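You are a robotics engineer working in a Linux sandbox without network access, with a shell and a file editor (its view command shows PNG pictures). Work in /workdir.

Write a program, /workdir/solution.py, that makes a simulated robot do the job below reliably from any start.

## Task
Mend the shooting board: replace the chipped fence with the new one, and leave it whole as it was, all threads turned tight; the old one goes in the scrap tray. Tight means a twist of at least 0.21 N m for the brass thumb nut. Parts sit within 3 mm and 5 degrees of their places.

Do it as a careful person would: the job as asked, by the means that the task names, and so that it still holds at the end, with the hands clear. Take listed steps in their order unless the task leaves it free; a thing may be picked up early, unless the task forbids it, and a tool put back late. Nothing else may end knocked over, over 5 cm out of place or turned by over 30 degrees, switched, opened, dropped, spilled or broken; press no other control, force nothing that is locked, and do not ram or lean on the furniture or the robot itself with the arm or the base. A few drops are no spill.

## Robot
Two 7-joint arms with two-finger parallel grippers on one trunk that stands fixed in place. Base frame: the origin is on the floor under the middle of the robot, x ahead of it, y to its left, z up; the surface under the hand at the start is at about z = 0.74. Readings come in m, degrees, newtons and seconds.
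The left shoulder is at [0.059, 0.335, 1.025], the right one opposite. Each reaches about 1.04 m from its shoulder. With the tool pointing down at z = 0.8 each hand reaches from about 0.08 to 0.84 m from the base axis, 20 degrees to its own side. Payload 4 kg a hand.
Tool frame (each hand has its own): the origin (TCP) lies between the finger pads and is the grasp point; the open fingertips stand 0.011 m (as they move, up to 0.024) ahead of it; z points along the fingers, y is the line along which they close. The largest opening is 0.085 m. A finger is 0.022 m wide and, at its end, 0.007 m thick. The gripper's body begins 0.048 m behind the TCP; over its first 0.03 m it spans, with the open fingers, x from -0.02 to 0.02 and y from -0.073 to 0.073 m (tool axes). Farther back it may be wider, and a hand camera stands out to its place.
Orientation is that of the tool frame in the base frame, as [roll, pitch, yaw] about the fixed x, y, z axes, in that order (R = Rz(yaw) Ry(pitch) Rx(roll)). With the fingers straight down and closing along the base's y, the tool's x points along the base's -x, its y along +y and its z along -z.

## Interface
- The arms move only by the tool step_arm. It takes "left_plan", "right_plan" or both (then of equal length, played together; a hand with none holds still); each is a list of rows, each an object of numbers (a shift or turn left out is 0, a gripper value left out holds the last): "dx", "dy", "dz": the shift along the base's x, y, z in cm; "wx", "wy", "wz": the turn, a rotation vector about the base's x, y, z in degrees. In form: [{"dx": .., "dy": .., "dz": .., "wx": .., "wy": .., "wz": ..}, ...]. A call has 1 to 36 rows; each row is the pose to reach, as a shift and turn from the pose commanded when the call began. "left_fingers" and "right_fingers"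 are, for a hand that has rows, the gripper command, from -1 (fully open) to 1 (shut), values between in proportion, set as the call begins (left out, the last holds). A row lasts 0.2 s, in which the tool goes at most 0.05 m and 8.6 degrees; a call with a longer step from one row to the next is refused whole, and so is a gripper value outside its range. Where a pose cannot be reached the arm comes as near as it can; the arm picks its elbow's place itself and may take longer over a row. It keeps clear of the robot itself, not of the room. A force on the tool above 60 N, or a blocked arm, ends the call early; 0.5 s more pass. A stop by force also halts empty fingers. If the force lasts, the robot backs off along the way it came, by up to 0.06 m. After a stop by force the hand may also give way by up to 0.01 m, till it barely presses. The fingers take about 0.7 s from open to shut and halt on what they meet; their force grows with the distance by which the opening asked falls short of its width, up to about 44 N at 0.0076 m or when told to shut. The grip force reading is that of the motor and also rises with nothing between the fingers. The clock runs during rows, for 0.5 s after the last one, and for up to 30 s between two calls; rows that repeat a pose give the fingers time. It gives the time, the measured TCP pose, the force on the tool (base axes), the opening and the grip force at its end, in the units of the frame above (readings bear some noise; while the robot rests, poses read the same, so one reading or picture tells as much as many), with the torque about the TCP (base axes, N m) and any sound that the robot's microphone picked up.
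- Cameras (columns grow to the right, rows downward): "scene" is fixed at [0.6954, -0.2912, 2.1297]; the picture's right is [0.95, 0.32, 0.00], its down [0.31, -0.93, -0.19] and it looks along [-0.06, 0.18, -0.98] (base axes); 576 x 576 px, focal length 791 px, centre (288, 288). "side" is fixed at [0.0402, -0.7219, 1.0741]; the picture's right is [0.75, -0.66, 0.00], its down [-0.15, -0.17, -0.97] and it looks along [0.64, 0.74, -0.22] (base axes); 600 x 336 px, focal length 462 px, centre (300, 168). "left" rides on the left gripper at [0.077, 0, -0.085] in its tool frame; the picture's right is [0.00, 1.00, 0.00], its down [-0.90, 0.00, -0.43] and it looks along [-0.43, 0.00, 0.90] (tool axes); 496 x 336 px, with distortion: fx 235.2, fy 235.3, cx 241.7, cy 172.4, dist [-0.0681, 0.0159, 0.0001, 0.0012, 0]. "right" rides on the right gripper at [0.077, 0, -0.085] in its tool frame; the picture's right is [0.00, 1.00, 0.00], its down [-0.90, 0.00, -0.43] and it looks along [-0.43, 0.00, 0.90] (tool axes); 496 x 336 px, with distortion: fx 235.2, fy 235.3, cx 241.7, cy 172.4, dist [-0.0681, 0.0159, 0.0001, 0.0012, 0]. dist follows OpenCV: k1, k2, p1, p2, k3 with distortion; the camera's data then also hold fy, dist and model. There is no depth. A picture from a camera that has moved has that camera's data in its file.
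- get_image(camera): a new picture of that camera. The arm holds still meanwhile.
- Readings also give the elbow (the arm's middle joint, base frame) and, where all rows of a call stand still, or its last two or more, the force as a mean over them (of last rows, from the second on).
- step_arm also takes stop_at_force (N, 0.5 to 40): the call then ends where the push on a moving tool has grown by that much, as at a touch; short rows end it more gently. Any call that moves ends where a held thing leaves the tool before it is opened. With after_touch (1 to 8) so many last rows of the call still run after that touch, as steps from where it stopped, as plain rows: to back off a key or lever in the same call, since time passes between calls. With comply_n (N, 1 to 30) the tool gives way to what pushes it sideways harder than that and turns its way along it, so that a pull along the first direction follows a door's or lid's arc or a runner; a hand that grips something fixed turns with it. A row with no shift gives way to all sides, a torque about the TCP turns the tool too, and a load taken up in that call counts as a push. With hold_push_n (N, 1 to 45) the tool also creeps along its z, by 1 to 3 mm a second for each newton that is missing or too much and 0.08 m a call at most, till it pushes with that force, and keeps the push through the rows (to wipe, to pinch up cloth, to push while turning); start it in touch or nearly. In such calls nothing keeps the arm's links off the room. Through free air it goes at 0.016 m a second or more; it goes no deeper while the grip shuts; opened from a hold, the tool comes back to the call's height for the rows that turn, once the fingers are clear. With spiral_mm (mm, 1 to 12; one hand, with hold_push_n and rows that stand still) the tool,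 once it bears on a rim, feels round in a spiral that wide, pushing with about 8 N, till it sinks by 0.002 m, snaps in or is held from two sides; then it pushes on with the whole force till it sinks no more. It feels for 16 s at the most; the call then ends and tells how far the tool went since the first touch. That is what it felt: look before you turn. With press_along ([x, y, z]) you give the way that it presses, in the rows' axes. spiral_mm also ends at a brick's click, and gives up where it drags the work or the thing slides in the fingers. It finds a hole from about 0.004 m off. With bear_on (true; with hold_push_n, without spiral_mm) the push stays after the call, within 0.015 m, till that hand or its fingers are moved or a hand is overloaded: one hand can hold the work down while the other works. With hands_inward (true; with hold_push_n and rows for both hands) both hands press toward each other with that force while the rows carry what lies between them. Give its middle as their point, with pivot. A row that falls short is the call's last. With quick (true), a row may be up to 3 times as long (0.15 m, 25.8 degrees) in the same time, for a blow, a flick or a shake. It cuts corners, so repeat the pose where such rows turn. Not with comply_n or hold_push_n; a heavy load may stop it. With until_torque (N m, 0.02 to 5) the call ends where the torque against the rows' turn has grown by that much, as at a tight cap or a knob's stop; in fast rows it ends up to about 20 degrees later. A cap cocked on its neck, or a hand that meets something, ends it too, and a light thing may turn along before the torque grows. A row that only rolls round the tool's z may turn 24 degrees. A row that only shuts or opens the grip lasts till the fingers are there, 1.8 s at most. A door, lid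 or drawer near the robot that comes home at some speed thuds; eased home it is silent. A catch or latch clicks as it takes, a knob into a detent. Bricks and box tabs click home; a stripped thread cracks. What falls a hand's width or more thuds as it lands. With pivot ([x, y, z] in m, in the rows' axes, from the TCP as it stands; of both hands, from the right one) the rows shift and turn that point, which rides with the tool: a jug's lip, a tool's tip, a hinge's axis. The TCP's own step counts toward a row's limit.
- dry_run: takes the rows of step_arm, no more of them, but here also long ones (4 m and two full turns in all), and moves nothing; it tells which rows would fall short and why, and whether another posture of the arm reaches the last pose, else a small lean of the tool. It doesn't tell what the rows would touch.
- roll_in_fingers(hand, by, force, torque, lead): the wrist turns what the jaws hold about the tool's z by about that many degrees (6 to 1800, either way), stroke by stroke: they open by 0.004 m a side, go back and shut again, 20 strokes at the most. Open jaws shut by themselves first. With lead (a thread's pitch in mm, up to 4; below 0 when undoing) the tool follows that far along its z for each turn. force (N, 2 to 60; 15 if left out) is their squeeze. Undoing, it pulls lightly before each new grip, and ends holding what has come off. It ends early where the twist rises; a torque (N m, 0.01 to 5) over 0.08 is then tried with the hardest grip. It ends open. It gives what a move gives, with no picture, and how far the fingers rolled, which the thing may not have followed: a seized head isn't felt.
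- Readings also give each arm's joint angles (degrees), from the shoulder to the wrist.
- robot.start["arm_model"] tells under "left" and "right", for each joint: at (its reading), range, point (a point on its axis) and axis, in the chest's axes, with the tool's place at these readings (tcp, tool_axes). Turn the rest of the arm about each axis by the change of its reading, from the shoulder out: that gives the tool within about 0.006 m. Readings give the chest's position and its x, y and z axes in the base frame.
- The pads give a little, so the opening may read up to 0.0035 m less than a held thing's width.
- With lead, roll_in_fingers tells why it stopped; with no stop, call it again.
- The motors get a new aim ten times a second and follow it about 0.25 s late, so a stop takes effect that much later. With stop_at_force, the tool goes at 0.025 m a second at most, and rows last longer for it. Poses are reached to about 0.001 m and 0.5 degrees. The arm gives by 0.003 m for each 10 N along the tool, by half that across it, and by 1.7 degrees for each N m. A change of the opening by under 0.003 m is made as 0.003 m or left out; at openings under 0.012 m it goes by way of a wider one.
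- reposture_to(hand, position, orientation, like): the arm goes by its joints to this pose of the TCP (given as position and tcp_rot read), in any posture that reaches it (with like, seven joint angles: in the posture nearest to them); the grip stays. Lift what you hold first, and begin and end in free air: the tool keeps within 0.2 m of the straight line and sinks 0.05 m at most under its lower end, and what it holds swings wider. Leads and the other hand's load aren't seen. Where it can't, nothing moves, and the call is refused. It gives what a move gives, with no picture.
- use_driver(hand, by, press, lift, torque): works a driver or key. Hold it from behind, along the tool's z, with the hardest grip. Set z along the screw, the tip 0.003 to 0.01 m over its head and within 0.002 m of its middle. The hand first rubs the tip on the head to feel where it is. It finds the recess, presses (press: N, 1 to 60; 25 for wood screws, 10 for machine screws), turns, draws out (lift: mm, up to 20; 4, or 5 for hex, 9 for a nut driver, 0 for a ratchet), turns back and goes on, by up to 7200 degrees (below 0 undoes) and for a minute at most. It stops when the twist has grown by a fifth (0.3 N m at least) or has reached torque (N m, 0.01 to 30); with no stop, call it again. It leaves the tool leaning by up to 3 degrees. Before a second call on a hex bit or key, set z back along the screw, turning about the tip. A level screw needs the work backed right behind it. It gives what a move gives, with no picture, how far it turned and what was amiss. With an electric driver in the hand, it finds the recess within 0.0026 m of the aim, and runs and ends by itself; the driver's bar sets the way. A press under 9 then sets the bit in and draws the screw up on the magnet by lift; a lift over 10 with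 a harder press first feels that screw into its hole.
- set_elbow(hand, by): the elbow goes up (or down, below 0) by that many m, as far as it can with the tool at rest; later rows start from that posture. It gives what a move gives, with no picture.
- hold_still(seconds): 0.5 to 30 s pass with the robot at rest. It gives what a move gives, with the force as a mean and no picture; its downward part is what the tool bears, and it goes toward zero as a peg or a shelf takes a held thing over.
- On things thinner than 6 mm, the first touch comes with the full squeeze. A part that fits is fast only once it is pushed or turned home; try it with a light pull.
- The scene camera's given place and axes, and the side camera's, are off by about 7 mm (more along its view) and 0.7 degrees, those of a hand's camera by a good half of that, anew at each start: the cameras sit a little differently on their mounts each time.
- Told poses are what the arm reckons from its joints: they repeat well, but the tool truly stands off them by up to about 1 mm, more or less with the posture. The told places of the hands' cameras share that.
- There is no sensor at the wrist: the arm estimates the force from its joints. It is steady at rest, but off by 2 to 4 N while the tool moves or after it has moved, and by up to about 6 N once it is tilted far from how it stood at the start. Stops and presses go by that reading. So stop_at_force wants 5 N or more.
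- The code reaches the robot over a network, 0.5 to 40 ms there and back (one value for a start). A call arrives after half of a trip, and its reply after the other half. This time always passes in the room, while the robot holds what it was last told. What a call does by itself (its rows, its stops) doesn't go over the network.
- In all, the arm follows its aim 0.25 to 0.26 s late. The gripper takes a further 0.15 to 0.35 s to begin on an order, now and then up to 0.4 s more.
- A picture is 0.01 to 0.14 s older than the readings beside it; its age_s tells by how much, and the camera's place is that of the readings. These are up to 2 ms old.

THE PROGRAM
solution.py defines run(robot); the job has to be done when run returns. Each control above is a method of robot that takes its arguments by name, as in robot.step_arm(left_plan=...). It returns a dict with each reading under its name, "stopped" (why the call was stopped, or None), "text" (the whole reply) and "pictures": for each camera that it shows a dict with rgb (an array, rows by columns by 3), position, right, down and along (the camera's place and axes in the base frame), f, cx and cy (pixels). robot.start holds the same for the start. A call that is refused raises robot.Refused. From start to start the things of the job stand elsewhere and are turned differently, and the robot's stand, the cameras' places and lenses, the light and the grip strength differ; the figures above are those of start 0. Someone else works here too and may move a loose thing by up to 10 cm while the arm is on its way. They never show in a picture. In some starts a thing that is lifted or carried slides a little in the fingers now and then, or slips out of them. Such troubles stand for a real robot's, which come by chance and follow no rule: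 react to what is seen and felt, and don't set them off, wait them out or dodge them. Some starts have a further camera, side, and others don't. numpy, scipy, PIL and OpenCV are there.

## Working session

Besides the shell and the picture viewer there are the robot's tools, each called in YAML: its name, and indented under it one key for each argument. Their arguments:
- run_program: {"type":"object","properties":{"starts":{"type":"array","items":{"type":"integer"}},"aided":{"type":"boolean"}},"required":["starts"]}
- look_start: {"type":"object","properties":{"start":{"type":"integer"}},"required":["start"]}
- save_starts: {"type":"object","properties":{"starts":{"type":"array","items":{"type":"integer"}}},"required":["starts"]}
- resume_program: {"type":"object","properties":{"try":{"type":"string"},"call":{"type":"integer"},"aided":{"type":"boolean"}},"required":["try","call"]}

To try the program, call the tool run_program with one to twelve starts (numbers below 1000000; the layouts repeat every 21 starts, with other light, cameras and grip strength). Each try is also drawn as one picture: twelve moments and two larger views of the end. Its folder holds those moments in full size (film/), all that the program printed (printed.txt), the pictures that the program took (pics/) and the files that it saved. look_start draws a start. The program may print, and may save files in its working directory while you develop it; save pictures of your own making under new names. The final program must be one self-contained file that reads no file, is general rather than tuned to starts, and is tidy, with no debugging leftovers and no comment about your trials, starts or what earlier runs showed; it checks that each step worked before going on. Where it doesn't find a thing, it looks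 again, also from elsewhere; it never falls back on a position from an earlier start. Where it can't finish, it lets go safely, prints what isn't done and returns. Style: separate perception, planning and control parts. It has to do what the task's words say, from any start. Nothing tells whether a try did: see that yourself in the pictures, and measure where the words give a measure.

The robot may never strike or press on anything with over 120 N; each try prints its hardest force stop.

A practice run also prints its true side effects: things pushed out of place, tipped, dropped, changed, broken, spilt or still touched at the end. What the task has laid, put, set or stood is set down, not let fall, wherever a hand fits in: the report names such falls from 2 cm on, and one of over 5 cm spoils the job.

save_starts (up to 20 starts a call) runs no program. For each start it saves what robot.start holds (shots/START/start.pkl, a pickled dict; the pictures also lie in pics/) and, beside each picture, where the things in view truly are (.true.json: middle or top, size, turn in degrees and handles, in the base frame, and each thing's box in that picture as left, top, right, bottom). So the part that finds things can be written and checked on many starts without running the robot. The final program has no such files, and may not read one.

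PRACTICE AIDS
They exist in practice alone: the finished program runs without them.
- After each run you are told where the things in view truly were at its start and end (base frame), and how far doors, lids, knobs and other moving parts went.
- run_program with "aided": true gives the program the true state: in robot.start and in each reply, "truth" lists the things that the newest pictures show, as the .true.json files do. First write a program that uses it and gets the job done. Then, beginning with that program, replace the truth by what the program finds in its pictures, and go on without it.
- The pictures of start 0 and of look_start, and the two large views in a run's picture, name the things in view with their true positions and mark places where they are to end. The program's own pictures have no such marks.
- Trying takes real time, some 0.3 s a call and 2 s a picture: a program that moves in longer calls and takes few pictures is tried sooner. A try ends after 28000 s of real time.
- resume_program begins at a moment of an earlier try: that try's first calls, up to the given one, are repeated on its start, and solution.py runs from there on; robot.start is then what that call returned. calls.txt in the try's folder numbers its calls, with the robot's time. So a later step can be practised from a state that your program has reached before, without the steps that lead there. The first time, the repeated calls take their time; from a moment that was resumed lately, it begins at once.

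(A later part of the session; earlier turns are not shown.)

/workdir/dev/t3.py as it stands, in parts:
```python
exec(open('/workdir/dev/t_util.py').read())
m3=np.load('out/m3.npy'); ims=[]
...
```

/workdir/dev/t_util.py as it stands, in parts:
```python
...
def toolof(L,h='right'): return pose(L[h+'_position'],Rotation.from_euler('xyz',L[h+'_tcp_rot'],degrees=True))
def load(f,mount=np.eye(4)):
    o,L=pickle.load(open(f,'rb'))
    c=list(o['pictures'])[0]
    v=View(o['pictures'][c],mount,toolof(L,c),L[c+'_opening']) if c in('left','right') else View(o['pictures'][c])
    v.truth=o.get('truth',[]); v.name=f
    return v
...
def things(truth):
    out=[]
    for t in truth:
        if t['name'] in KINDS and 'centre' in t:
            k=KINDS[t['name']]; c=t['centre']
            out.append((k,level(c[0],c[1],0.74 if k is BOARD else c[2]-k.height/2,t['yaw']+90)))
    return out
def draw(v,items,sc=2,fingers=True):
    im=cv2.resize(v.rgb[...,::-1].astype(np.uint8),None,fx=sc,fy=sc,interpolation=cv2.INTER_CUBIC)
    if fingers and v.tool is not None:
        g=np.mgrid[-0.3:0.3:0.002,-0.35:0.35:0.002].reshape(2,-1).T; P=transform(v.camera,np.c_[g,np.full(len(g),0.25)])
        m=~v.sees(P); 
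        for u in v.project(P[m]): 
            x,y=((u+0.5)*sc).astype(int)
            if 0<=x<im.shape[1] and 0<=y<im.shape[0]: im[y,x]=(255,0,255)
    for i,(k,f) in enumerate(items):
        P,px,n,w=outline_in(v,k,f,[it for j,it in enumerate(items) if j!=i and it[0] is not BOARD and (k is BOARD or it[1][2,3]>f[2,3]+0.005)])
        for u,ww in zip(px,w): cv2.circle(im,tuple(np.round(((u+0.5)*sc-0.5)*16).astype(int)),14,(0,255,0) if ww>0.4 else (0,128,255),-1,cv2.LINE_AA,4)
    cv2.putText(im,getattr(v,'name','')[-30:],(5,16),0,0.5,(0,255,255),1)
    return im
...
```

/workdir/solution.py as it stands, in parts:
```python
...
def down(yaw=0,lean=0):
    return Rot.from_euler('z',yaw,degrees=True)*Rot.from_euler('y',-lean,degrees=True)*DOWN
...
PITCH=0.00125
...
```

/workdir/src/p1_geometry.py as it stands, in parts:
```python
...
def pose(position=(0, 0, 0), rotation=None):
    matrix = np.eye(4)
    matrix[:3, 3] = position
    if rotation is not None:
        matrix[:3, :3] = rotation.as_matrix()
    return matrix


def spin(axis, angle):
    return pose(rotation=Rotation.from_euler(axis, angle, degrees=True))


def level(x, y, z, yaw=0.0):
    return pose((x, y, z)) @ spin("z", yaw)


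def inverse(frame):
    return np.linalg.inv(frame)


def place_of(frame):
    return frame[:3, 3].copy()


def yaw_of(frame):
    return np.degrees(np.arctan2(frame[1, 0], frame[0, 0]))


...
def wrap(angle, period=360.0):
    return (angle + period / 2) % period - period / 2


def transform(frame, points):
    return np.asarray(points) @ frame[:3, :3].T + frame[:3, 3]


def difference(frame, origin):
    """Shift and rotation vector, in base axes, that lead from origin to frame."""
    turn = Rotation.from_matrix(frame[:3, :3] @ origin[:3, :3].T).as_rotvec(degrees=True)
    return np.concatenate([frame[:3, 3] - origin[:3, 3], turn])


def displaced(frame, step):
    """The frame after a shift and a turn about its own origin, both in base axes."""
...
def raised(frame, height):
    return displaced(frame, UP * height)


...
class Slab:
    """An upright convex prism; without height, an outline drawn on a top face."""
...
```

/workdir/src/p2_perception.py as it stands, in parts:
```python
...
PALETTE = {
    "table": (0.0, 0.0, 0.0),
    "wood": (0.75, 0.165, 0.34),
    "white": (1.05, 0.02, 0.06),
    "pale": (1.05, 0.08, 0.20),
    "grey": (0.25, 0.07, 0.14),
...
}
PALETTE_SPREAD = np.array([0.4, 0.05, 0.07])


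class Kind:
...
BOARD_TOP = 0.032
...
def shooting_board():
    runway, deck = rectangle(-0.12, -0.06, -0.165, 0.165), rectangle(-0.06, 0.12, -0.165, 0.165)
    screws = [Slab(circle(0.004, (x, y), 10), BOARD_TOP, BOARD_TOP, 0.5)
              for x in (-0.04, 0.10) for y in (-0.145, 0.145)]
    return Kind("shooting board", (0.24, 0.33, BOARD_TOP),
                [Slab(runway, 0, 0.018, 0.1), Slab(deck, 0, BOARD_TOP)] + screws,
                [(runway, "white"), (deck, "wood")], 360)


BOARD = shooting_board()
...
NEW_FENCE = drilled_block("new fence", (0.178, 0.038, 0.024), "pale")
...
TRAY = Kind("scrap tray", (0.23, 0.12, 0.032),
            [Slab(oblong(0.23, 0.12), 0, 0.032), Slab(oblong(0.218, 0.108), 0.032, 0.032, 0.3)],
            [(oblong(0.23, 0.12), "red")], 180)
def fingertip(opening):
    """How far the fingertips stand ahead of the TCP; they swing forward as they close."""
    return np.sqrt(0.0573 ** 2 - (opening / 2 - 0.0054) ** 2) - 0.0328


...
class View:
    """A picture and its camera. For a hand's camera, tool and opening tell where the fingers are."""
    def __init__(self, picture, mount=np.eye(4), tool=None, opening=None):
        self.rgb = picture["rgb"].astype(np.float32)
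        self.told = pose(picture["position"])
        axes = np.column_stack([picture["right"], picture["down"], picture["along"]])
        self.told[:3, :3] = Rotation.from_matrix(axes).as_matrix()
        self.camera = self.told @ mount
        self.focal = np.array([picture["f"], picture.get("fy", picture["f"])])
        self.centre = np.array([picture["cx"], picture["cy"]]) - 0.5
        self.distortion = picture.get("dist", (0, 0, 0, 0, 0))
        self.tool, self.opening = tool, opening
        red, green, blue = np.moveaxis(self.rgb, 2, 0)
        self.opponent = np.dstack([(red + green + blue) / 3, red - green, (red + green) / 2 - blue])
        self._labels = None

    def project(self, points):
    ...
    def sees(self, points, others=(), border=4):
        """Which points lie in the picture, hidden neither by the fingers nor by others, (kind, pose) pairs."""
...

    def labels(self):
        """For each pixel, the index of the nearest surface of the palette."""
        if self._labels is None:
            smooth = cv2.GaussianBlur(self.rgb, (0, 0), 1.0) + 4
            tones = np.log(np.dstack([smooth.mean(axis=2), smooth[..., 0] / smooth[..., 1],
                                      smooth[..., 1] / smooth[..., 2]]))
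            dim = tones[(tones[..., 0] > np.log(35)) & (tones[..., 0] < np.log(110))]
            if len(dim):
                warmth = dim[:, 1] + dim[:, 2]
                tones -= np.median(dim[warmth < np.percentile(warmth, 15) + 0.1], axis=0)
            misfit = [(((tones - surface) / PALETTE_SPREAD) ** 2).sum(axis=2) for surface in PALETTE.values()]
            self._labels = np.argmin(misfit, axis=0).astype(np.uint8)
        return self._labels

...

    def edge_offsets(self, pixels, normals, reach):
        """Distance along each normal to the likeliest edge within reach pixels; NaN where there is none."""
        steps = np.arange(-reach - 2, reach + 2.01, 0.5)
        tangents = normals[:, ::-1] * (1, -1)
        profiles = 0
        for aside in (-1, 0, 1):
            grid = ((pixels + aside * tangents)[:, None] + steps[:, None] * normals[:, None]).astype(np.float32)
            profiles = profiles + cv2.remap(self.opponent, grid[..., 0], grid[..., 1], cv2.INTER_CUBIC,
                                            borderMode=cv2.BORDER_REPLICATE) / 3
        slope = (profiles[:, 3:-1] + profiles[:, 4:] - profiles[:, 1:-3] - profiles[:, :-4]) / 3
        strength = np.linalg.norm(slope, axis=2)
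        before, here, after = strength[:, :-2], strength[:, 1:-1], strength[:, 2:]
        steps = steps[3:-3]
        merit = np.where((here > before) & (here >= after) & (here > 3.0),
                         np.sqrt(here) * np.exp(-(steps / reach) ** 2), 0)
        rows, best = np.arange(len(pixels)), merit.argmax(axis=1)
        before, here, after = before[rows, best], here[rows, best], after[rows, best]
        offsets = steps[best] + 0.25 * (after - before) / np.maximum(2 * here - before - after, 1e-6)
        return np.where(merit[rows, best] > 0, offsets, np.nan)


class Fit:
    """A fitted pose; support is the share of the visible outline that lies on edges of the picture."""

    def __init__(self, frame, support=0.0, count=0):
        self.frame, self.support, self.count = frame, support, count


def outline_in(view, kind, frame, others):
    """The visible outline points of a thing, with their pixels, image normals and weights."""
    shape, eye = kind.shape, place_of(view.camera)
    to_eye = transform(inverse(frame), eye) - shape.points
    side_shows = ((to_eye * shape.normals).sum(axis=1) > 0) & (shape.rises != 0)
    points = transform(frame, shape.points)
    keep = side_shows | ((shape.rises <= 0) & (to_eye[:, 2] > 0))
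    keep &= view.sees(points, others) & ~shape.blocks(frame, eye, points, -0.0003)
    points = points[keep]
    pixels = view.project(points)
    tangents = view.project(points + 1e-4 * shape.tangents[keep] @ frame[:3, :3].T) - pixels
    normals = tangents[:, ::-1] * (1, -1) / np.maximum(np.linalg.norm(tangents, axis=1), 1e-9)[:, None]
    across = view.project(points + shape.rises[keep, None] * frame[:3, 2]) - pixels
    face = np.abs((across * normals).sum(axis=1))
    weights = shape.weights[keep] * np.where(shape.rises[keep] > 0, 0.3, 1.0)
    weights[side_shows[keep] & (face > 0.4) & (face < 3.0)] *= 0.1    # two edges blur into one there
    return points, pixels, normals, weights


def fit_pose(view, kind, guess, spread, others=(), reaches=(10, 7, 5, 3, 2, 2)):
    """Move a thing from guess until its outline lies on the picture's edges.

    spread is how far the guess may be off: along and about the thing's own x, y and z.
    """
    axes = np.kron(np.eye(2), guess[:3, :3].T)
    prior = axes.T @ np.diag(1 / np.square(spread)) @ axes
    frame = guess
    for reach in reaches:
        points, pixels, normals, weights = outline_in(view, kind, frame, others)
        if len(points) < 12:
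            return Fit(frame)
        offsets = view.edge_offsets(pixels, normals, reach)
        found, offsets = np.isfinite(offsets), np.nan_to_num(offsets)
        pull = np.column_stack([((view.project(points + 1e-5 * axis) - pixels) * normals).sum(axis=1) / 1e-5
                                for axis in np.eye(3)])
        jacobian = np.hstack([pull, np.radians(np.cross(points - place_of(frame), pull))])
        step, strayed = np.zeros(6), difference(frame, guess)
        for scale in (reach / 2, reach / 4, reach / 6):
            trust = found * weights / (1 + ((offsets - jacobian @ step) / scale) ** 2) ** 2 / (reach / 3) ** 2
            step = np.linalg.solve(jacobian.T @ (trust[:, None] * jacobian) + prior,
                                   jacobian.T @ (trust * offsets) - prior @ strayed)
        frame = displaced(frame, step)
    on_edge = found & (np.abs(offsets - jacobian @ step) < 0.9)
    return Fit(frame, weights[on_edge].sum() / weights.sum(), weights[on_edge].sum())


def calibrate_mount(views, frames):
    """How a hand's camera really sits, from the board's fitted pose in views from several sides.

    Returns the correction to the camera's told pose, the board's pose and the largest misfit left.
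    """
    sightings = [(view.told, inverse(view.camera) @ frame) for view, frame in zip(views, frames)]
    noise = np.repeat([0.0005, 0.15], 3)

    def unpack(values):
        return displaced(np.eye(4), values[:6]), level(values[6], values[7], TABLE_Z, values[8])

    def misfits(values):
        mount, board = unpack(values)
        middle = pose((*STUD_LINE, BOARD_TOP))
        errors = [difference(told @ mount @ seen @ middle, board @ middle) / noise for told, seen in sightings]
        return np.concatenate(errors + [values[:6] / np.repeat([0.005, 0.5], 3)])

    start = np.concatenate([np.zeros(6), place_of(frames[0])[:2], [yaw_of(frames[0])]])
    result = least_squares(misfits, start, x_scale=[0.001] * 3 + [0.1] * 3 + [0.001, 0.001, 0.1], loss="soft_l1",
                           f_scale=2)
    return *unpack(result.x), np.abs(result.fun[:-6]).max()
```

```bash
cd /workdir && python3 - <<'E'
p='/workdir/src/p2_perception.py'
s=open(p).read()
# colour masks instead of hard labels
a=s.index("    def labels(self):"); b=s.index("    def edge_offsets")
s=s[:a]+'''    def colour_mask(self, colour):
        """The pixels that may show this surface of the palette."""
        if self._misfits is None:
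            smooth = cv2.GaussianBlur(self.rgb, (0, 0), 1.0) + 4
            tones = np.log(np.dstack([smooth.mean(axis=2), smooth[..., 0] / smooth[..., 1],
                                      smooth[..., 1] / smooth[..., 2]]))
            dim = tones[(tones[..., 0] > np.log(35)) & (tones[..., 0] < np.log(110))]
            if len(dim):
                warmth = dim[:, 1] + dim[:, 2]
                tones -= np.median(dim[warmth < np.percentile(warmth, 15) + 0.1], axis=0)
            misfits = np.array([(((tones - tone) / PALETTE_SPREAD) ** 2).sum(axis=2) for tone in PALETTE.values()])
            self._misfits = dict(zip(PALETTE, misfits - misfits.min(axis=0)))
        return self._misfits[colour] < 1.0

    def colour_at(self, points, colour, others=()):
        """For each point 1 if it has the colour, -1 if it has another, 0 if it cannot be seen."""
        seen = self.sees(points, others, border=1)
        column, row = np.rint(self.project(points[seen])).astype(int).T
        votes = np.zeros(len(points), np.float32)
        votes[seen] = 2.0 * self.colour_mask(colour)[row, column] - 1
        return votes

'''+s[b:]
s=s.replace("self._labels = None","self._misfits = None")
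s=s.replace('''    def edge_offsets(self, pixels, normals, reach):
        """Distance along each normal to the likeliest edge within reach pixels; NaN where there is none."""''','''    def edge_offsets(self, pixels, normals, darkening, reach):
        """Distance along each normal to the likeliest edge within reach pixels; NaN where there is none.

        Where darkening is set, only edges count that get darker along the normal.
        """''')
s=s.replace('''        strength = np.linalg.norm(slope, axis=2)
''','''        strength = np.linalg.norm(slope, axis=2) * ~(darkening[:, None] & (slope[..., 0] > 0))
''')
s=s.replace('''with their pixels, image normals and weights."""''','''with their pixels, outward image normals and weights,
    whether a shaded side face lies beyond them, and whether they run along the thing's x."""''')
s=s.replace("normals = tangents[:, ::-1] * (1, -1) / np.maximum","normals = tangents[:, ::-1] * (-1, 1) / np.maximum")
s=s.replace("    return points, pixels, normals, weights\n","""    creases = side_shows[keep] & (shape.rises[keep] < 0) & (face >= 3.0)
    return points, pixels, normals, weights, creases, np.abs(shape.tangents[keep, 0]) > 0.7
""")
s=s.replace("points, pixels, normals, weights = outline_in","points, pixels, normals, weights, creases, lengthwise = outline_in")
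s=s.replace("view.edge_offsets(pixels, normals, reach)","view.edge_offsets(pixels, normals, creases, reach)")
s=s.replace('''    return Fit(frame, weights[on_edge].sum() / weights.sum(), weights[on_edge].sum())
''','''    support = min(weights[on_edge & group].sum() / max(weights[group].sum(), 6.0)
                  for group in (lengthwise, ~lengthwise))
    return Fit(frame, support, colour_share(view, kind, frame, others))
''')
a=s.index("class Fit:"); b=s.index("def outline_in")
s=s[:a]+'''class Fit:
    """A fitted pose, with the share of its outline that lies on edges and of its top that has its colour."""

    def __init__(self, frame, support=0.0, colour=0.0):
        self.frame, self.support, self.colour = frame, support, colour
        self.good = support > 0.6 and colour > 0.5
        self.merit = support + 0.5 * colour


def colour_share(view, kind, frame, others):
    votes = []
    for polygon, colour in kind.patches:
        middle = polygon.mean(axis=0)
        rim = np.vstack([polygon, (polygon + np.roll(polygon, 1, axis=0)) / 2])
        spots = np.vstack([middle + (rim - middle) * share for share in (0.4, 0.5, 0.7, 0.8)])
        spots = transform(frame, np.column_stack([spots, np.full(len(spots), kind.height)]))
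        votes.append(view.colour_at(spots, colour, others))
    votes = np.concatenate(votes)
    return (votes > 0).sum() / max((votes != 0).sum(), 4)


'''+s[b:]
a=s.index("def calibrate_mount")
s=s[:a]+'''def likely_places(view, kind, bottom, others, count=3):
    """Level poses, best first, where the colours seen from above match a thing that lies at this height."""
    cell = 0.004 if kind.width > 0.1 else 0.002
    xs, ys = np.arange(*WORK_AREA[0], cell), np.arange(*WORK_AREA[1], cell)
    grid = np.stack(np.meshgrid(xs, ys, [bottom + kind.height], indexing="ij"), axis=-1).reshape(-1, 3)
    votes = [view.colour_at(grid, colour, others).reshape(len(xs), len(ys)) for _, colour in kind.patches]
    half = int(np.hypot(kind.length, kind.width) / 2 / cell) + 6
    best, best_yaw = np.full((len(xs), len(ys)), -np.inf), np.zeros((len(xs), len(ys)))
    for yaw in np.arange(0, max(kind.period, 1), 5.0):
        score = 0
        for vote, (polygon, _) in zip(votes, kind.patches):
            inside = np.zeros((2 * half + 1, 2 * half + 1), np.uint8)
            corners = polygon @ spin("z", yaw)[:2, :2].T / cell + half
            cv2.fillConvexPoly(inside, np.rint(corners[:, ::-1] * 16).astype(np.int32), 1, shift=4)
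            around = cv2.dilate(inside, np.ones((9, 9), np.uint8)) - inside
            kernel = (inside / inside.sum() - 0.5 * around / around.sum()).astype(np.float32)
            score = score + cv2.filter2D(vote, -1, kernel, borderType=cv2.BORDER_CONSTANT) / len(votes)
        best_yaw[score > best] = yaw
        best = np.maximum(best, score)
    places = []
    while len(places) < count and best.max() > 0.4:
        i, j = np.unravel_index(best.argmax(), best.shape)
        places.append(level(xs[i], ys[j], bottom, best_yaw[i, j]))
        best[np.hypot(*np.meshgrid(xs - xs[i], ys - ys[j], indexing="ij")) < max(kind.width, kind.length / 3)] = 0
    return places


def is_bare(view, kind, frame, others):
    """Whether nothing is seen lying where this thing would be set down on the table."""
    x, y = np.meshgrid(np.linspace(-1, 1, 25) * (kind.length / 2 + 0.01), np.linspace(-1, 1, 25) * 0.04)
    spots = transform(frame, np.column_stack([x.ravel(), y.ravel(), np.zeros(x.size)]))
    return (view.colour_at(spots, "table", others) < 0).mean() < 0.06


'''+s[a:]
s=s.replace('''PALETTE_SPREAD = np.array([0.4, 0.05, 0.07])
''','''PALETTE_SPREAD = np.array([0.4, 0.05, 0.07])
WORK_AREA = ((0.2, 1.0), (-0.7, 0.55))
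''')
s=s.replace('''[Slab(runway, 0, 0.018, 0.1), Slab(deck, 0, BOARD_TOP)]''','''[Slab(runway, 0, 0.02, 0.1), Slab(deck, 0, BOARD_TOP)]''')
open(p,'w').write(s)
p='/workdir/dev/t_util.py'
s=open(p).read()
s=s.replace("P,px,n,w=outline_in","P,px,n,w,_,_=outline_in")
open(p,'w').write(s)
E
cat > dev/t4.py <<'E'
exec(open('/workdir/dev/t_util.py').read())
import time
for s in range(int(sys.argv[1]),int(sys.argv[2])):
    st=pickle.load(open(f'shots/{s}/start.pkl','rb'))
    T={}
    for f in glob.glob(f'shots/{s}/pics/*.true.json'):
        for k,fr in things(json.load(open(f))['things']): T[k]=fr
    line=f'{s}'
    for c in('right','left','scene'):
        v=View(st['pictures'][c],np.eye(4),toolof(st,c),st[c+'_opening']) if c!='scene' else View(st['pictures'][c])
        line+=f' |{c[0]}'
        for k in (BOARD,NEW_FENCE,TRAY):
            t=time.time()
            oth=[] if k is BOARD else [(BOARD,T[BOARD])]
            fits=[fit_pose(v,k,g,[.008,.008,.006,1,1,4],oth) for g in likely_places(v,k,0.74,oth)]
            fits=[f for f in fits if f.good]
            if not fits: line+='   --        '; continue
            F=max(fits,key=lambda f:f.merit)
            e=np.linalg.norm(difference(F.frame,T[k])[:2])*1e3; ey=wrap(yaw_of(F.frame)-yaw_of(T[k]),k.period)
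            line+=f' {e:3.0f},{ey:2.0f},{F.support:.1f},{F.colour:.1f}'+('!' if e>25 or abs(ey)>3 else '')
    print(line,round(time.time()-t,2),flush=True)
E
(python3 dev/t4.py 0 20 > out/a.txt &  python3 dev/t4.py 20 40 > out/b.txt; wait); cat out/a.txt out/b.txt
```

```text
0 |r   --           2, 0,1.0,1.0   --         |l   8,-1,0.9,0.9   --           6,-1,0.9,1.0 |s  21, 1,1.0,0.9  18, 1,1.0,1.0  22, 1,1.0,1.0 0.27
1 |r  10, 0,0.9,0.9   8, 1,1.0,1.0   --         |l   2,-1,0.9,0.8  22,-2,0.9,1.0   4,-1,0.7,1.0 |s  14,-0,0.8,0.8  12, 0,1.0,1.0   --         0.13
2 |r  13, 0,0.6,0.9   3, 0,1.0,1.0   --         |l   2, 1,0.9,0.9   4, 1,1.0,1.0   2, 0,0.8,1.0 |s  15, 0,0.9,0.9  21, 1,1.0,1.0  15, 1,1.0,1.0 0.2
3 |r   3,-0,0.9,0.9   2,-1,1.0,1.0   --         |l   2,-0,1.0,0.9   5,-1,1.0,1.0   6, 0,0.9,1.0 |s   3, 1,1.0,0.9   5, 0,1.0,1.0   8, 1,0.7,1.0 0.27
4 |r   8,-0,0.9,1.0   3, 0,1.0,1.0   --         |l  11,-0,0.9,0.9  12, 0,0.8,1.0   8,-0,1.0,1.0 |s  11,-0,0.8,0.9  10, 1,1.0,1.0   --         0.24
5 |r   4, 0,0.9,0.8   5, 0,1.0,1.0   --         |l   7, 0,0.9,0.9   --           7, 0,0.9,1.0 |s  10,-0,0.9,0.9  11, 0,0.9,1.0   --         0.21
6 |r   6, 0,1.0,0.9   7, 0,0.9,1.0  23,-0,0.7,1.0 |l   2,-0,0.9,0.9  11,-0,1.0,1.0   2,-0,0.9,1.0 |s   6, 0,0.9,0.9   5, 0,1.0,1.0   5, 0,1.0,1.0 0.15
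7 |r  10, 1,0.7,0.9   6, 0,1.0,1.0   --         |l   6, 0,0.9,0.9   --           6, 0,1.0,1.0 |s   8, 0,0.9,0.8   9, 0,1.0,1.0   --         0.26
8 |r   3, 1,0.7,0.9   8, 1,1.0,1.0   --         |l   5,-0,0.9,0.9  11, 0,1.0,1.0   5,-0,1.0,1.0 |s  13,-0,0.6,0.8   --          14, 0,0.7,0.8 0.15
9 |r   6, 0,0.9,0.8   8, 0,0.9,1.0   --         |l   5,-0,0.9,0.9 591,70,0.6,0.6!   5,-0,0.9,1.0 |s   8, 1,0.6,0.8   --           --         0.13
10 |r   7, 0,0.7,1.0   2, 0,1.0,1.0   --         |l   4,-0,0.9,0.9   2, 0,1.0,1.0   4,-0,0.8,1.0 |s  23, 0,0.7,0.9  23, 0,0.9,1.0  20, 1,0.7,0.7 0.15
11 |r  12, 1,0.7,0.9   8, 0,1.0,1.0   --         |l   2, 0,0.9,0.8   9,-0,1.0,1.0   --         |s  10, 0,0.9,0.9  10,-0,1.0,1.0   9, 0,1.0,1.0 0.15
12 |r   5, 0,0.9,0.8   7, 0,1.0,1.0  13,-1,0.7,1.0 |l   2, 0,0.9,0.8   3, 0,1.0,1.0   3,-0,0.9,1.0 |s  10,-0,0.9,0.9  12,-0,1.0,1.0   8,-0,1.0,1.0 0.27
13 |r   4,-0,0.9,0.9   0, 0,1.0,1.0   --         |l   5, 0,0.9,0.8   7,-0,1.0,1.0  13,-1,0.7,1.0 |s   6, 1,0.9,0.9   8, 1,1.0,1.0   4, 1,0.8,0.8 0.18
14 |r   6, 0,0.9,0.8   7, 1,1.0,1.0   --         |l   8,-0,0.9,0.9  10,-0,1.0,1.0   --         |s  11,-0,0.8,0.8   --          12,-0,0.8,0.9 0.21
15 |r   9, 0,0.9,0.9   8, 0,1.0,1.0   --         |l   4, 0,0.9,0.9   --           5, 0,1.0,1.0 |s   7, 0,0.9,0.9   9, 0,1.0,1.0   --         0.28
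16 |r  10, 1,0.8,0.9   4,-0,1.0,1.0   --         |l  10, 0,1.0,0.8   --           9, 0,0.8,1.0 |s   5,-0,0.9,0.9   5,-0,1.0,1.0   --         0.27
17 |r   9, 0,0.9,0.9   9, 1,1.0,1.0   --         |l   2,-0,1.0,0.9   0, 1,1.0,1.0   2, 0,0.9,1.0 |s  12, 0,0.7,0.8  16, 0,0.8,1.0  11, 0,0.6,0.8 0.22
18 |r   2, 1,0.9,0.9   3, 1,0.9,1.0   --         |l   2, 0,0.9,0.9   5, 0,0.9,1.0   2, 0,0.9,1.0 |s  14,-0,1.0,0.9  13,-0,1.0,1.0  15,-0,0.9,1.0 0.19
19 |r   3, 0,0.9,1.0   2,-0,1.0,1.0   --         |l   5, 0,0.9,0.9   --           5, 0,0.9,1.0 |s  17, 0,0.9,0.9   --           8, 0,0.8,1.0 0.15
20 |r  12, 1,0.7,0.9   0, 1,1.0,1.0   --         |l   2, 0,1.0,0.9  17, 0,1.0,1.0   --         |s   6, 0,0.9,0.9   7, 0,1.0,1.0   7, 0,1.0,1.0 0.26
21 |r   --           2,-0,1.0,1.0   --         |l   4,-0,0.9,0.8   --           3, 0,0.9,1.0 |s  24,-1,1.0,0.9   --          24,-1,0.8,0.6 0.3
22 |r   2,-0,1.0,0.8   3,-0,1.0,1.0  32,-1,0.7,1.0! |l   3, 0,0.9,0.8   2, 0,0.9,1.0   5, 0,0.9,1.0 |s   7, 0,0.9,0.9   9, 0,1.0,1.0   8, 0,0.7,0.9 0.23
23 |r   7,-0,0.9,0.9   7, 0,1.0,1.0  29,-0,0.7,1.0! |l   4, 0,1.0,0.9   5, 0,0.9,1.0   4, 0,1.0,1.0 |s  12,-1,0.9,0.9   9,-1,1.0,1.0  13,-1,1.0,1.0 0.3
24 |r   4,-1,1.0,0.9   4,-1,1.0,1.0   --         |l   3,-0,0.9,0.8   9, 0,1.0,1.0   1,-0,1.0,1.0 |s   4,-0,0.9,0.9   6,-1,1.0,1.0   4, 0,1.0,1.0 0.27
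25 |r   1, 0,0.9,0.9   1, 1,0.8,1.0  30,-0,0.7,1.0! |l   1,-0,0.9,0.9   --           1, 0,0.9,1.0 |s  15,-0,0.8,0.8  14, 1,1.0,1.0   --         0.21
26 |r   2,-0,0.8,0.9   9, 0,0.9,1.0   --         |l   2,-0,0.9,0.9   2, 0,1.0,1.0   3, 0,0.9,1.0 |s  10,-1,0.7,0.9   --           --         0.2
27 |r   2, 0,1.0,0.9   3, 1,0.9,1.0   --         |l   6, 0,0.9,0.9   7, 0,1.0,1.0   5, 0,0.9,1.0 |s   8,-0,0.9,0.9   7,-0,1.0,1.0   8, 0,1.0,1.0 0.19
28 |r  10, 0,0.7,1.0   3, 0,1.0,1.0   --         |l   8, 0,0.9,0.9   --           8,-0,0.8,1.0 |s   8,-0,0.9,0.9  11,-0,1.0,1.0   --         0.31
29 |r   9, 0,0.7,0.9   4, 0,1.0,1.0   --         |l   1,-0,0.9,0.9   7,-0,1.0,1.0   1,-0,0.9,1.0 |s   6, 0,0.9,0.9   3, 1,0.9,1.0   7, 0,0.8,0.9 0.27
30 |r   4, 0,0.9,0.8   5, 0,1.0,1.0  27,-0,0.6,1.0! |l   5, 0,0.9,0.9   --           3, 0,0.8,1.0 |s   7,-0,0.9,0.9   --           --         0.15
31 |r  14, 1,0.7,0.9   4, 0,1.0,1.0   --         |l   3,-0,1.0,0.9   9,-0,0.9,1.0   3,-0,1.0,1.0 |s   --          27,-0,1.0,1.0!   --         0.16
32 |r  12,-0,0.7,0.9   3,-0,1.0,1.0   --         |l   2, 0,0.9,0.9   9, 0,1.0,1.0   3, 0,0.8,1.0 |s   6,-1,1.0,0.9   8,-1,1.0,1.0   7,-1,1.0,1.0 0.25
33 |r  11, 0,0.7,0.9   1,-0,1.0,1.0   --         |l   2, 0,1.0,0.8   --           0,-0,0.9,1.0 |s  13,-0,0.9,0.9  15,-0,1.0,1.0   9,-0,1.0,1.0 0.24
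34 |r   8, 0,0.9,0.9   3, 0,1.0,1.0   --         |l   7,-0,0.9,0.9   8, 0,1.0,1.0   7,-0,1.0,1.0 |s  14, 1,0.9,0.9  17, 1,0.9,1.0  15, 1,0.8,1.0 0.18
35 |r   3,-0,0.9,0.8   5,-0,1.0,1.0  32,-1,0.6,1.0! |l   5,-0,1.0,0.9   --           4,-1,0.7,1.0 |s  19,-0,0.9,0.9  19,-0,0.7,0.6  18,-0,0.8,1.0 0.17
36 |r  18, 0,0.8,0.9  10, 0,1.0,1.0   --         |l   5, 0,0.9,0.9   5, 0,1.0,1.0   5, 0,1.0,1.0 |s   --          12,-0,1.0,0.9   8,-0,0.7,0.7 0.25
37 |r   3, 1,0.9,0.8   1, 0,1.0,0.9   3, 0,0.9,1.0 |l   5, 0,1.0,0.9   7, 0,1.0,1.0   6, 0,1.0,1.0 |s  14, 0,0.9,0.9  14,-0,1.0,1.0  12, 0,1.0,1.0 0.15
38 |r  10, 0,0.9,0.9   5, 0,1.0,1.0  32,-0,0.7,1.0! |l   7,-0,1.0,0.8  11, 0,1.0,1.0   6,-0,0.8,1.0 |s   8,-0,0.9,0.9  14, 0,0.8,1.0   --         0.23
39 |r   5,-0,0.9,0.9   7,-0,0.9,1.0   --         |l   2,-0,0.9,0.9   4, 0,1.0,1.0   9,-1,0.8,1.0 |s  18, 1,0.9,0.9  21, 1,1.0,1.0  18, 1,0.9,1.0 0.18
```

```bash
cd /workdir && cat > src/p3_planning.py <<'E'


# ======================================================================================================
# Planning
# ======================================================================================================
# A hand's heading is the direction of its camera side. It is kept near the direction away from the
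# shoulder, where the last joint has room both ways. Leaning tips the fingers toward the heading, which
# brings the wrist back within reach.

CLEAR_Z = TABLE_Z + 0.107    # nothing on the board stands higher
GRIP_DEPTH = 0.016           # from the TCP to the middle of what the pads touch


def tool_pose(point, heading, lean=0.0):
    """The tool pointing down with its grip at point."""
    return level(*point, heading) @ spin("y", -lean) @ spin("x", 180) @ pose((0, 0, -GRIP_DEPTH))


def heading_of(tool):
    return np.degrees(np.arctan2(tool[0, 1], -tool[1, 1]))


def grip_on(kind, lean, heading=0.0):
    """The tool's pose in a thing's frame as it grips its middle, the fingertips just above its underside."""
    gap = max(0.0025, kind.height - 0.018)
    reach = fingertip(kind.width) - GRIP_DEPTH
    height = gap + 0.011 * np.sin(np.radians(abs(lean))) + reach * np.cos(np.radians(lean))
    return tool_pose((0, 0, height), heading, lean)


def lowest_finger_z(tool, opening):
    corners = [(x, y * (opening / 2 + 0.007), fingertip(opening)) for x in (-0.011, 0.011) for y in (-1, 1)]
    return transform(tool, corners)[:, 2].min()


def lowest_z(kind, frame):
    corners = [(*corner, z) for corner in kind.outline for z in (0, kind.height)]
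    return transform(frame, corners)[:, 2].min()


def at_least(frame, low, z):
    """The frame, raised if need be so that a point of it now at height low is at z or above."""
    return raised(frame, max(0.0, z - low))


class Arm:
    """What one arm can reach."""

    def __init__(self, start, name):
        model = start["arm_model"][name]
        chest = pose(start["chest position"])
        chest[:3, :3] = np.array(start["chest axes"]).T
        self.shoulder, elbow, wrist = transform(chest, model["point"])[[1, 3, 5]]
        self.span = np.linalg.norm(elbow - self.shoulder) + np.linalg.norm(wrist - elbow) - 0.02
        self.wrist_to_tcp = np.linalg.norm(transform(chest, model["tcp"]) - wrist)
        self.roll_sign = -np.sign(np.dot(model["axis"][6], model["tool_axes"][2]))

    def reaches(self, tool):
        return np.linalg.norm(transform(tool, (0, 0, -self.wrist_to_tcp)) - self.shoulder) <= self.span

    def azimuth(self, frame):
        x, y, _ = place_of(frame) - self.shoulder
        return np.degrees(np.arctan2(y, x))

    def twist(self, tool):
        """How far the hand is turned from the direction away from the shoulder."""
        return wrap(heading_of(tool) - self.azimuth(tool))

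    def handiest(self, kind, frame, grip):
        """Of the poses in which a thing looks the same as at frame, the one that twists the wrist least."""
        twist = self.twist(frame @ grip)
        return frame @ spin("z", (wrap(twist, kind.period) if kind.period else 0.0) - twist)

    def grip_for(self, kind, frames):
        """The least leaning grip with which the thing can be had at each of these poses and above them."""
        for lean in (0, 8, 15, 20, 25):
            grip = grip_on(kind, lean)
            stations = [self.handiest(kind, frame, grip) for frame in frames]
            if all(self.reaches(at_least(frame, frame[2, 3], z) @ grip) for frame in stations for z in (0, CLEAR_Z)):
                return grip
        return None

    def strokes_for(self, frame):
        """The grip for turning a nut at this pose, and how far the hand can swing either way."""
        for lean in (0, 15, 20, 25):
            grip = grip_on(NUT, lean)
            middle = self.handiest(NUT, frame, grip)
            swings = [swing for swing in range(45, 121, 5)
                      if self.reaches(raised(middle, 0.01) @ spin("z", swing) @ grip)]
            if swings and self.reaches(at_least(middle, middle[2, 3], CLEAR_Z) @ grip):
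                return grip, max(swings)
        return None, 0


def straight_path(start, goal, step=0.04, turn_step=8.0, swing=None):
    """Tool poses along a line; swing is the change of heading where the short way round is not meant."""
    if swing is None:
        swing = wrap(heading_of(goal) - heading_of(start))
    rest = difference(displaced(goal, [0, 0, 0, 0, 0, -swing]), start)
    rows = int(np.ceil(max(np.linalg.norm(rest[:3]) / step,
                           (abs(swing) + np.linalg.norm(rest[3:])) / turn_step, 1)))
    return [displaced(displaced(start, rest * share), [0, 0, 0, 0, 0, swing * share])
            for share in np.arange(1, rows + 1) / rows]


def screw_path(start, centre, angle, rise=0.0, turn_step=8.0):
    """Tool poses that turn by angle about the upright through centre, rising evenly."""
    rows = max(1, int(np.ceil(abs(angle) / turn_step)))
    return [level(centre[0], centre[1], rise * share, angle * share) @ pose((-centre[0], -centre[1], 0)) @ start
            for share in np.arange(1, rows + 1) / rows]


def wiggle_path(start, radius, twist, rows=24):
    """Small widening circles and twists at one height, to find a hole by feel."""
    path = []
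    for row in range(1, rows + 1):
        size, phase = min(1.0, row / (0.6 * rows)), 2 * np.pi * row
        path.append(displaced(start, size * np.array([radius * np.cos(phase / 6.5), radius * np.sin(phase / 6.5),
                                                      0, 0, 0, twist * np.sin(phase / 10)])))
    return path + [start, start]


def gap_between(kind, frame, other_kind, other_frame):
    """A lower bound of the distance, seen from above, between two things' outlines."""
    outlines = [transform(f, np.column_stack([k.outline, np.zeros(4)]))[:, :2]
                for k, f in ((kind, frame), (other_kind, other_frame))]
    axes = np.vstack([frame[:2, :2].T, other_frame[:2, :2].T])
    first, second = (outline @ axes.T for outline in outlines)
    return np.maximum(first.min(axis=0) - second.max(axis=0), second.min(axis=0) - first.max(axis=0)).max()


def free_spots(kind, board, obstacles, near):
    """Places on the table in front of the board with room for the fingers, nearest to a point first."""
    spots = [level(x, y, TABLE_Z, yaw_of(board))
             for x in board[0, 3] - np.arange(0.16, 0.30, 0.01) for y in np.arange(-0.35, 0.35, 0.02)]
    spots.sort(key=lambda spot: np.linalg.norm(spot[:2, 3] - near[:2]))
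    return (spot for spot in spots
            if spot[0, 3] > 0.3 and all(gap_between(kind, spot, *obstacle) > 0.05 for obstacle in obstacles))
E
cat > src/p4_control.py <<'E'


# ======================================================================================================
# Control
# ======================================================================================================

class Trouble(Exception):
    """A step did not work; a fresh attempt may."""


class Hand:
    """One arm with its gripper and camera. frame is the measured tool pose, aim the commanded one."""

    ROW_KEYS = ("dx", "dy", "dz", "wx", "wy", "wz")
    FULL_OPENING = 0.085

    def __init__(self, robot, name):
        self.robot, self.name, self.arm = robot, name, Arm(robot.start, name)
        self._read(robot.start)
        self.aim = self.frame
        self.mount, self.calibrated = np.eye(4), False
        self.load = None

    def _read(self, reply):
        def reading(key):
            return reply[f"{self.name}_{key}"]

        self.frame = pose(reading("position"), Rotation.from_euler("xyz", reading("tcp_rot"), degrees=True))
        self.opening, self.roll = reading("opening"), reading("joint angles")[6]
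        self.force, self.torque = np.array(reading("force")), np.array(reading("ft_torque"))

    def look(self):
        picture = self.robot.get_image(camera=self.name)["pictures"][self.name]
        return View(picture, self.mount, self.frame, self.opening)

    def holds(self, kind):
        return -0.004 < self.opening - kind.width < 0.003

    def lag(self):
        """How far the tool stays above where it was sent."""
        return self.frame[2, 3] - self.aim[2, 3]

    def follow(self, path, opening=None, **options):
        """Run along a path of tool poses. Returns False if the robot ended the move early."""
        if opening is not None:
            options[f"{self.name}_fingers"] = float(np.clip(1 - 2 * opening / self.FULL_OPENING, -1, 1))
        finished = True
        while path and finished:
            part, path = path[:36], path[36:]
            rows = [dict(zip(self.ROW_KEYS, map(float, difference(frame, self.aim) * np.repeat([100, 1], 3))))
                    for frame in part]
            reply = self.robot.step_arm(**{f"{self.name}_plan": rows}, **options)
            self._read(reply)
            finished = not reply["stopped"]
            self.aim = part[-1] if finished else self._stop_on([self.aim] + part)
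        if self.load is not None and not self.holds(self.load.kind):
            dropped, self.load = self.load, None
            dropped.lose()
            raise Trouble(f"the {dropped.kind.name} left the fingers")
        return finished

    def _stop_on(self, path):
        """After a stop the commanded pose lies on the path, as far along as the tool got."""
        def distance(frame):
            return np.linalg.norm(difference(frame, self.frame) * np.repeat([1, 0.001], 3))

        end = min(range(len(path)), key=lambda index: distance(path[index]))
        nearby = [displaced(path[end], difference(neighbour, path[end]) * share)
                  for neighbour in path[max(end - 1, 0):end + 2] for share in np.linspace(0, 1, 21)]
        nearest = min(nearby, key=distance)
        return nearest if distance(nearest) < 0.003 else self.frame

    def move(self, goal, step=0.04, **options):
        return self.follow(straight_path(self.aim, goal, step) + [goal], **options)

    def set_fingers(self, opening):
        self.follow([self.aim], opening)

    def _lowest_z(self, tool):
        low = lowest_finger_z(tool, min(self.opening, 0.03))
        return low if self.load is None else min(low, lowest_z(self.load.kind, tool @ self.load.local))

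    def above(self, tool, z):
        """The tool pose, raised if need be so that the fingers and their load stay above z."""
        return at_least(tool, self._lowest_z(tool), z)

    def travel(self, goal, opening=None):
        """Go to goal over everything on the table, turning the way that the last joint allows."""
        azimuth = self.arm.azimuth(self.aim)
        by_joint = azimuth + self.arm.roll_sign * self.roll
        heading = by_joint + wrap(heading_of(self.aim) - by_joint)
        swing = self.arm.azimuth(goal) + self.arm.twist(goal) - heading
        if np.linalg.norm(difference(goal, self.aim)[:2]) < 0.015 and abs(swing) < 10:
            start, end = self.aim, goal
        else:
            start, end = self.above(self.aim, CLEAR_Z), self.above(goal, CLEAR_Z)
        step = 0.04 if self.load is None else 0.03
        path = straight_path(self.aim, start, step) if start is not self.aim else []
        path += straight_path(start, end, step, swing=swing) + straight_path(end, goal, 0.02)
        if not self.follow(path, opening):
            raise Trouble(f"the {self.name} hand was stopped on its way")
        if np.linalg.norm(difference(self.frame, goal)[:3]) > 0.008:
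            self.aim = self.frame
            raise Trouble(f"the {self.name} hand did not get to where it was sent")

    def grip(self, kind):
        """Close the fingers; tells whether something as wide as this thing is between them."""
        self.set_fingers(0.0)
        return self.holds(kind)

    def release(self, opening):
        """Open the fingers; what they held then lies where it is."""
        if self.load is not None:
            self.load.put_at(self.load.frame)
            self.load = None
        self.set_fingers(opening)

    def ease_down(self, depth):
        """Go down in small steps so that nothing is pressed hard. Returns False if the way is blocked."""
        floor = self.aim[2, 3] - depth
        while self.aim[2, 3] > floor + 1e-6:
            self.follow([raised(self.aim, -min(0.0015, self.aim[2, 3] - floor))])
            if self.lag() > 0.0017:
                return False
        return True

    def wiggle(self, radius, twist):
        """Feel round while pressing lightly; tells whether the load sank."""
        height = self.frame[2, 3]
        self.follow(wiggle_path(raised(self.aim, self.lag() - 0.0027), radius, twist))
        return self.frame[2, 3] < height - 0.001

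    def comes_up(self):
        """Pull gently; tells whether the load follows. If it does not, the pull is taken off again."""
        start, height = self.aim, self.frame[2, 3]
        self.move(raised(start, 0.004 + self.lag()), step=0.002)
        if self.frame[2, 3] - height > 0.002:
            return True
        self.move(start)
        return False
E
cat > src/p5_job.py <<'E'


# ======================================================================================================
# The job
# ======================================================================================================

THREAD_TURN = 2160.0    # from a tight nut to one that lies loose on its stud's tip
TIGHT_TWIST = 0.30      # N m, as read; well above the 0.21 asked for
ATTEMPTS = 5


class Thing:
    """A thing and where it is believed to be: on the table, on the board or in a hand."""

    def __init__(self, kind, seat=None):
        self.kind, self.seat = kind, seat
        self.carrier, self.local, self.lost = None, None, True

    @property
    def frame(self):
        return self.local if self.carrier is None else self.carrier.frame @ self.local

    def put_at(self, frame, carrier=None):
        self.carrier, self.lost = carrier, False
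        self.local = frame if carrier is None else inverse(carrier.frame) @ frame

    def lose(self):
        self.put_at(self.frame)
        self.lost = True


class Bench:
    """The things of the job, and the looking that keeps track of them."""

    LOOKOUTS = ((0.52, -0.05), (0.50, -0.33), (0.33, -0.10), (0.48, 0.20), (0.33, -0.38), (0.60, -0.20))

    def __init__(self, robot):
        self.robot = robot
        x, y = STUD_LINE
        bar_z = BOARD_TOP + OLD_FENCE.height
        self.board, self.tray = Thing(BOARD), Thing(TRAY)
        self.old, self.new = Thing(OLD_FENCE, pose((x, y, BOARD_TOP))), Thing(NEW_FENCE, pose((x, y, BOARD_TOP)))
        self.bar = Thing(BAR, pose((x, y, bar_z)))
        self.nuts = [Thing(NUT, pose((x + side * STUD_SPAN / 2, y, bar_z + BAR.height))) for side in (-1, 1)]
        self.things = [self.board, self.tray, self.old, self.new, self.bar, *self.nuts]
        self.board.local = level(0, 0, TABLE_Z)
        for part in (self.old, self.bar, *self.nuts):
            self.seat(part)

    def seat(self, part, height=0.0):
        part.carrier, part.local, part.lost = self.board, raised(part.seat, height), False

    def is_fitted(self, part):
        return part.carrier is self.board

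    def others(self, thing):
        """Everything else whose place is known, as (kind, pose) pairs."""
        return [(other.kind, other.frame) for other in self.things if other is not thing and not other.lost
                and not (self.is_fitted(other) and self.board.lost)]

    def track(self, view, thing, sharp):
        """Fit a thing near where it is believed to be; sharp says that the camera is calibrated."""
        spread = (0.004, 0.004, 0.001, 0.25, 0.25, 2) if sharp else (0.008, 0.008, 0.005, 0.8, 0.8, 3)
        fit = fit_pose(view, thing.kind, thing.frame, spread, self.others(thing))
        if fit.good and thing is self.board:
            self.board.put_at(fit.frame)
        return fit

    def discover(self, view, thing):
        """Search a picture for a thing, wherever it may have got to. Returns its pose or None."""
        kind, others = thing.kind, self.others(thing)
        heights = [TABLE_Z] if thing.seat is None else [TABLE_Z, TABLE_Z + BOARD_TOP]
        fits = [fit_pose(view, kind, guess, (0.008, 0.008, 0.005, 1, 1, 4), others)
                for height in heights for guess in likely_places(view, kind, height, others)]
        fits = [fit for fit in fits if fit.support > 0.68 and fit.colour > 0.7]
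        return max(fits, key=lambda fit: fit.merit).frame if fits else None

    def search(self, hand, thing):
        """Look for a thing from above the table, from one place after another."""
        thing.lost = True
        for view in self._overviews(hand, thing):
            frame = self.discover(view, thing)
            if frame is not None:
                thing.put_at(level(*frame[:2, 3], TABLE_Z, yaw_of(frame)))
                return
        raise Trouble(f"the {thing.kind.name} is nowhere to be seen")

    def _overviews(self, hand, thing):
        last = np.array(self.LOOKOUTS[0]) if thing.local is None or thing is self.board else thing.frame[:2, 3]
        for x, y in sorted(self.LOOKOUTS, key=lambda place: np.linalg.norm(place - last + (0.08, 0))):
            tool = tool_pose((x, y, TABLE_Z + 0.33), 0, 25)
            if hand.arm.reaches(tool):
                hand.travel(tool, None if hand.load else hand.FULL_OPENING)
                yield hand.look()
        yield View(self.robot.get_image(camera="scene")["pictures"]["scene"])


class Job:
    """The steps of the repair. Each can be begun afresh after a Trouble."""

    def __init__(self, robot):
        self.robot, self.bench = robot, Bench(robot)
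        self.right, self.left = Hand(robot, "right"), Hand(robot, "left")

    def steps(self):
        bench = self.bench
        near, far = bench.nuts
        return [("find the board and the new fence", self.survey),
                ("take off the near nut", lambda: self.take_off(near)),
                ("take off the far nut", lambda: self.take_off(far)),
                ("take off the clamping bar", lambda: self.take_off(bench.bar)),
                ("take off the chipped fence", lambda: self.take_off(bench.old)),
                ("fit the new fence", lambda: self.fit_block(bench.new)),
                ("fit the clamping bar", lambda: self.fit_block(bench.bar)),
                ("screw on and tighten the far nut", lambda: self.fit_nut(far)),
                ("screw on and tighten the near nut", lambda: self.fit_nut(near)),
                ("check the mended board", self.inspect),
                ("lay the chipped fence in the scrap tray", self.scrap)]

    # ---- Getting ready ------------------------------------------------------------------------------

    def park(self, hand):
        side = np.sign(hand.arm.shoulder[1])
        hand.travel(tool_pose((0.42, side * 0.45, TABLE_Z + 0.28), 0), hand.FULL_OPENING)

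    def survey(self):
        self.park(self.left)
        self.bench.search(self.right, self.bench.board)
        self.calibrate(self.right)
        self.bench.search(self.right, self.bench.new)

    def calibrate(self, hand):
        """Find how the hand's camera sits by looking at the board from three sides."""
        board, views = self.bench.board, []
        hand.mount, hand.calibrated = np.eye(4), False
        for swing in (-100, 0, 100):
            eye = board.frame @ pose((-0.02, -0.04, 0))
            heading = hand.arm.azimuth(eye) + swing
            tool = level(*eye[:2, 3], TABLE_Z, heading) @ tool_pose((-0.075, 0, 0.135), 0)
            while not hand.arm.reaches(tool):
                tool = displaced(tool, 0.01 * (hand.arm.shoulder - place_of(tool)) * (1, 1, 0))
            hand.travel(tool)
            views.append(hand.look())
            if not self.bench.track(views[-1], board, sharp=False).good:
                raise Trouble("the board is not where it was seen")
            board.put_at(level(*board.frame[:2, 3], TABLE_Z, yaw_of(board.frame)))
        for _ in range(2):
            frames = [fit_pose(view, BOARD, board.frame, (0.008, 0.008, 0.005, 0.8, 0.8, 3),
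                               self.bench.others(board)).frame for view in views]
            hand.mount, frame, misfit = calibrate_mount(views, frames)
            board.put_at(frame)
            for view in views:
                view.camera = view.told @ hand.mount
        if misfit > 4:
            raise Trouble("the views of the board do not agree")
        hand.calibrated = True

    # ---- Looking closely ----------------------------------------------------------------------------

    def see_board(self, hand, view):
        """Bring the board's pose up to date; tells whether the view was enough for that."""
        bench, board = self.bench, self.bench.board
        board.put_at(level(*board.frame[:2, 3], TABLE_Z, yaw_of(board.frame)))
        if bench.track(view, board, hand.calibrated).good:
            return True
        bench.search(hand, board)
        return False

    def see_lying(self, hand, view, thing):
        """Bring the pose of a thing on the table up to date; tells whether the view was enough for that."""
        fit = self.bench.track(view, thing, hand.calibrated)
        frame = fit.frame if fit.good else self.bench.discover(view, thing)
        if frame is None:
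            self.bench.search(hand, thing)
            return False
        thing.put_at(level(*frame[:2, 3], TABLE_Z, yaw_of(frame)))
        return fit.good

    def see_load(self, hand, view):
        """Measure how the held thing lies in the fingers, where it may have slid or tipped."""
        part = hand.load
        believed = part.frame
        fit = fit_pose(view, part.kind, believed, (0.002, 0.002, 0.0007, 0.4, 0.7, 1), reaches=(6, 4, 3, 2, 2))
        if fit.support < 0.85:
            guesses = [believed @ pose((x, 0, z)) @ spin("y", pitch)
                       for x in (0, -0.008, 0.008) for z in (0, -0.005) for pitch in (0, -10, 10, -25, 25)]
            slid = max((fit_pose(view, part.kind, guess, (0.006, 0.002, 0.004, 0.5, 6, 1)) for guess in guesses),
                       key=lambda other: other.support)
            fit = slid if slid.support > fit.support + 0.08 else fit
        if not fit.good:
            raise Trouble(f"the {part.kind.name} cannot be made out in the fingers")
        part.put_at(fit.frame, hand)

    def hover_over(self, hand, part, grip_for):
        """Bring the open hand over a part, looking until it is where it was expected. Returns the grip."""
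        for _ in range(6):
            if part.lost:
                self.bench.search(hand, part)
            grip = grip_for(part.frame)
            if grip is None:
                raise Trouble(f"the {part.kind.name} is out of reach")
            expected = hand.arm.handiest(part.kind, part.frame, grip)
            fitted = self.bench.is_fitted(part)
            hand.travel(hand.above(expected @ grip, CLEAR_Z if fitted else expected[2, 3] + 0.055),
                        part.kind.width + (0.016 if fitted else 0.026))
            view = hand.look()
            if self.see_board(hand, view) if fitted else self.see_lying(hand, view, part):
                error = difference(hand.arm.handiest(part.kind, part.frame, grip), expected)
                if np.linalg.norm(error[:2]) < 0.012 and abs(error[5]) < 8:
                    return grip
        raise Trouble(f"the {part.kind.name} does not stay in one place")

    # ---- Taking and putting down --------------------------------------------------------------------

    def reach_round(self, hand, part, grip):
        """From above, put the open fingers round a part."""
        frame = hand.arm.handiest(part.kind, part.frame, grip)
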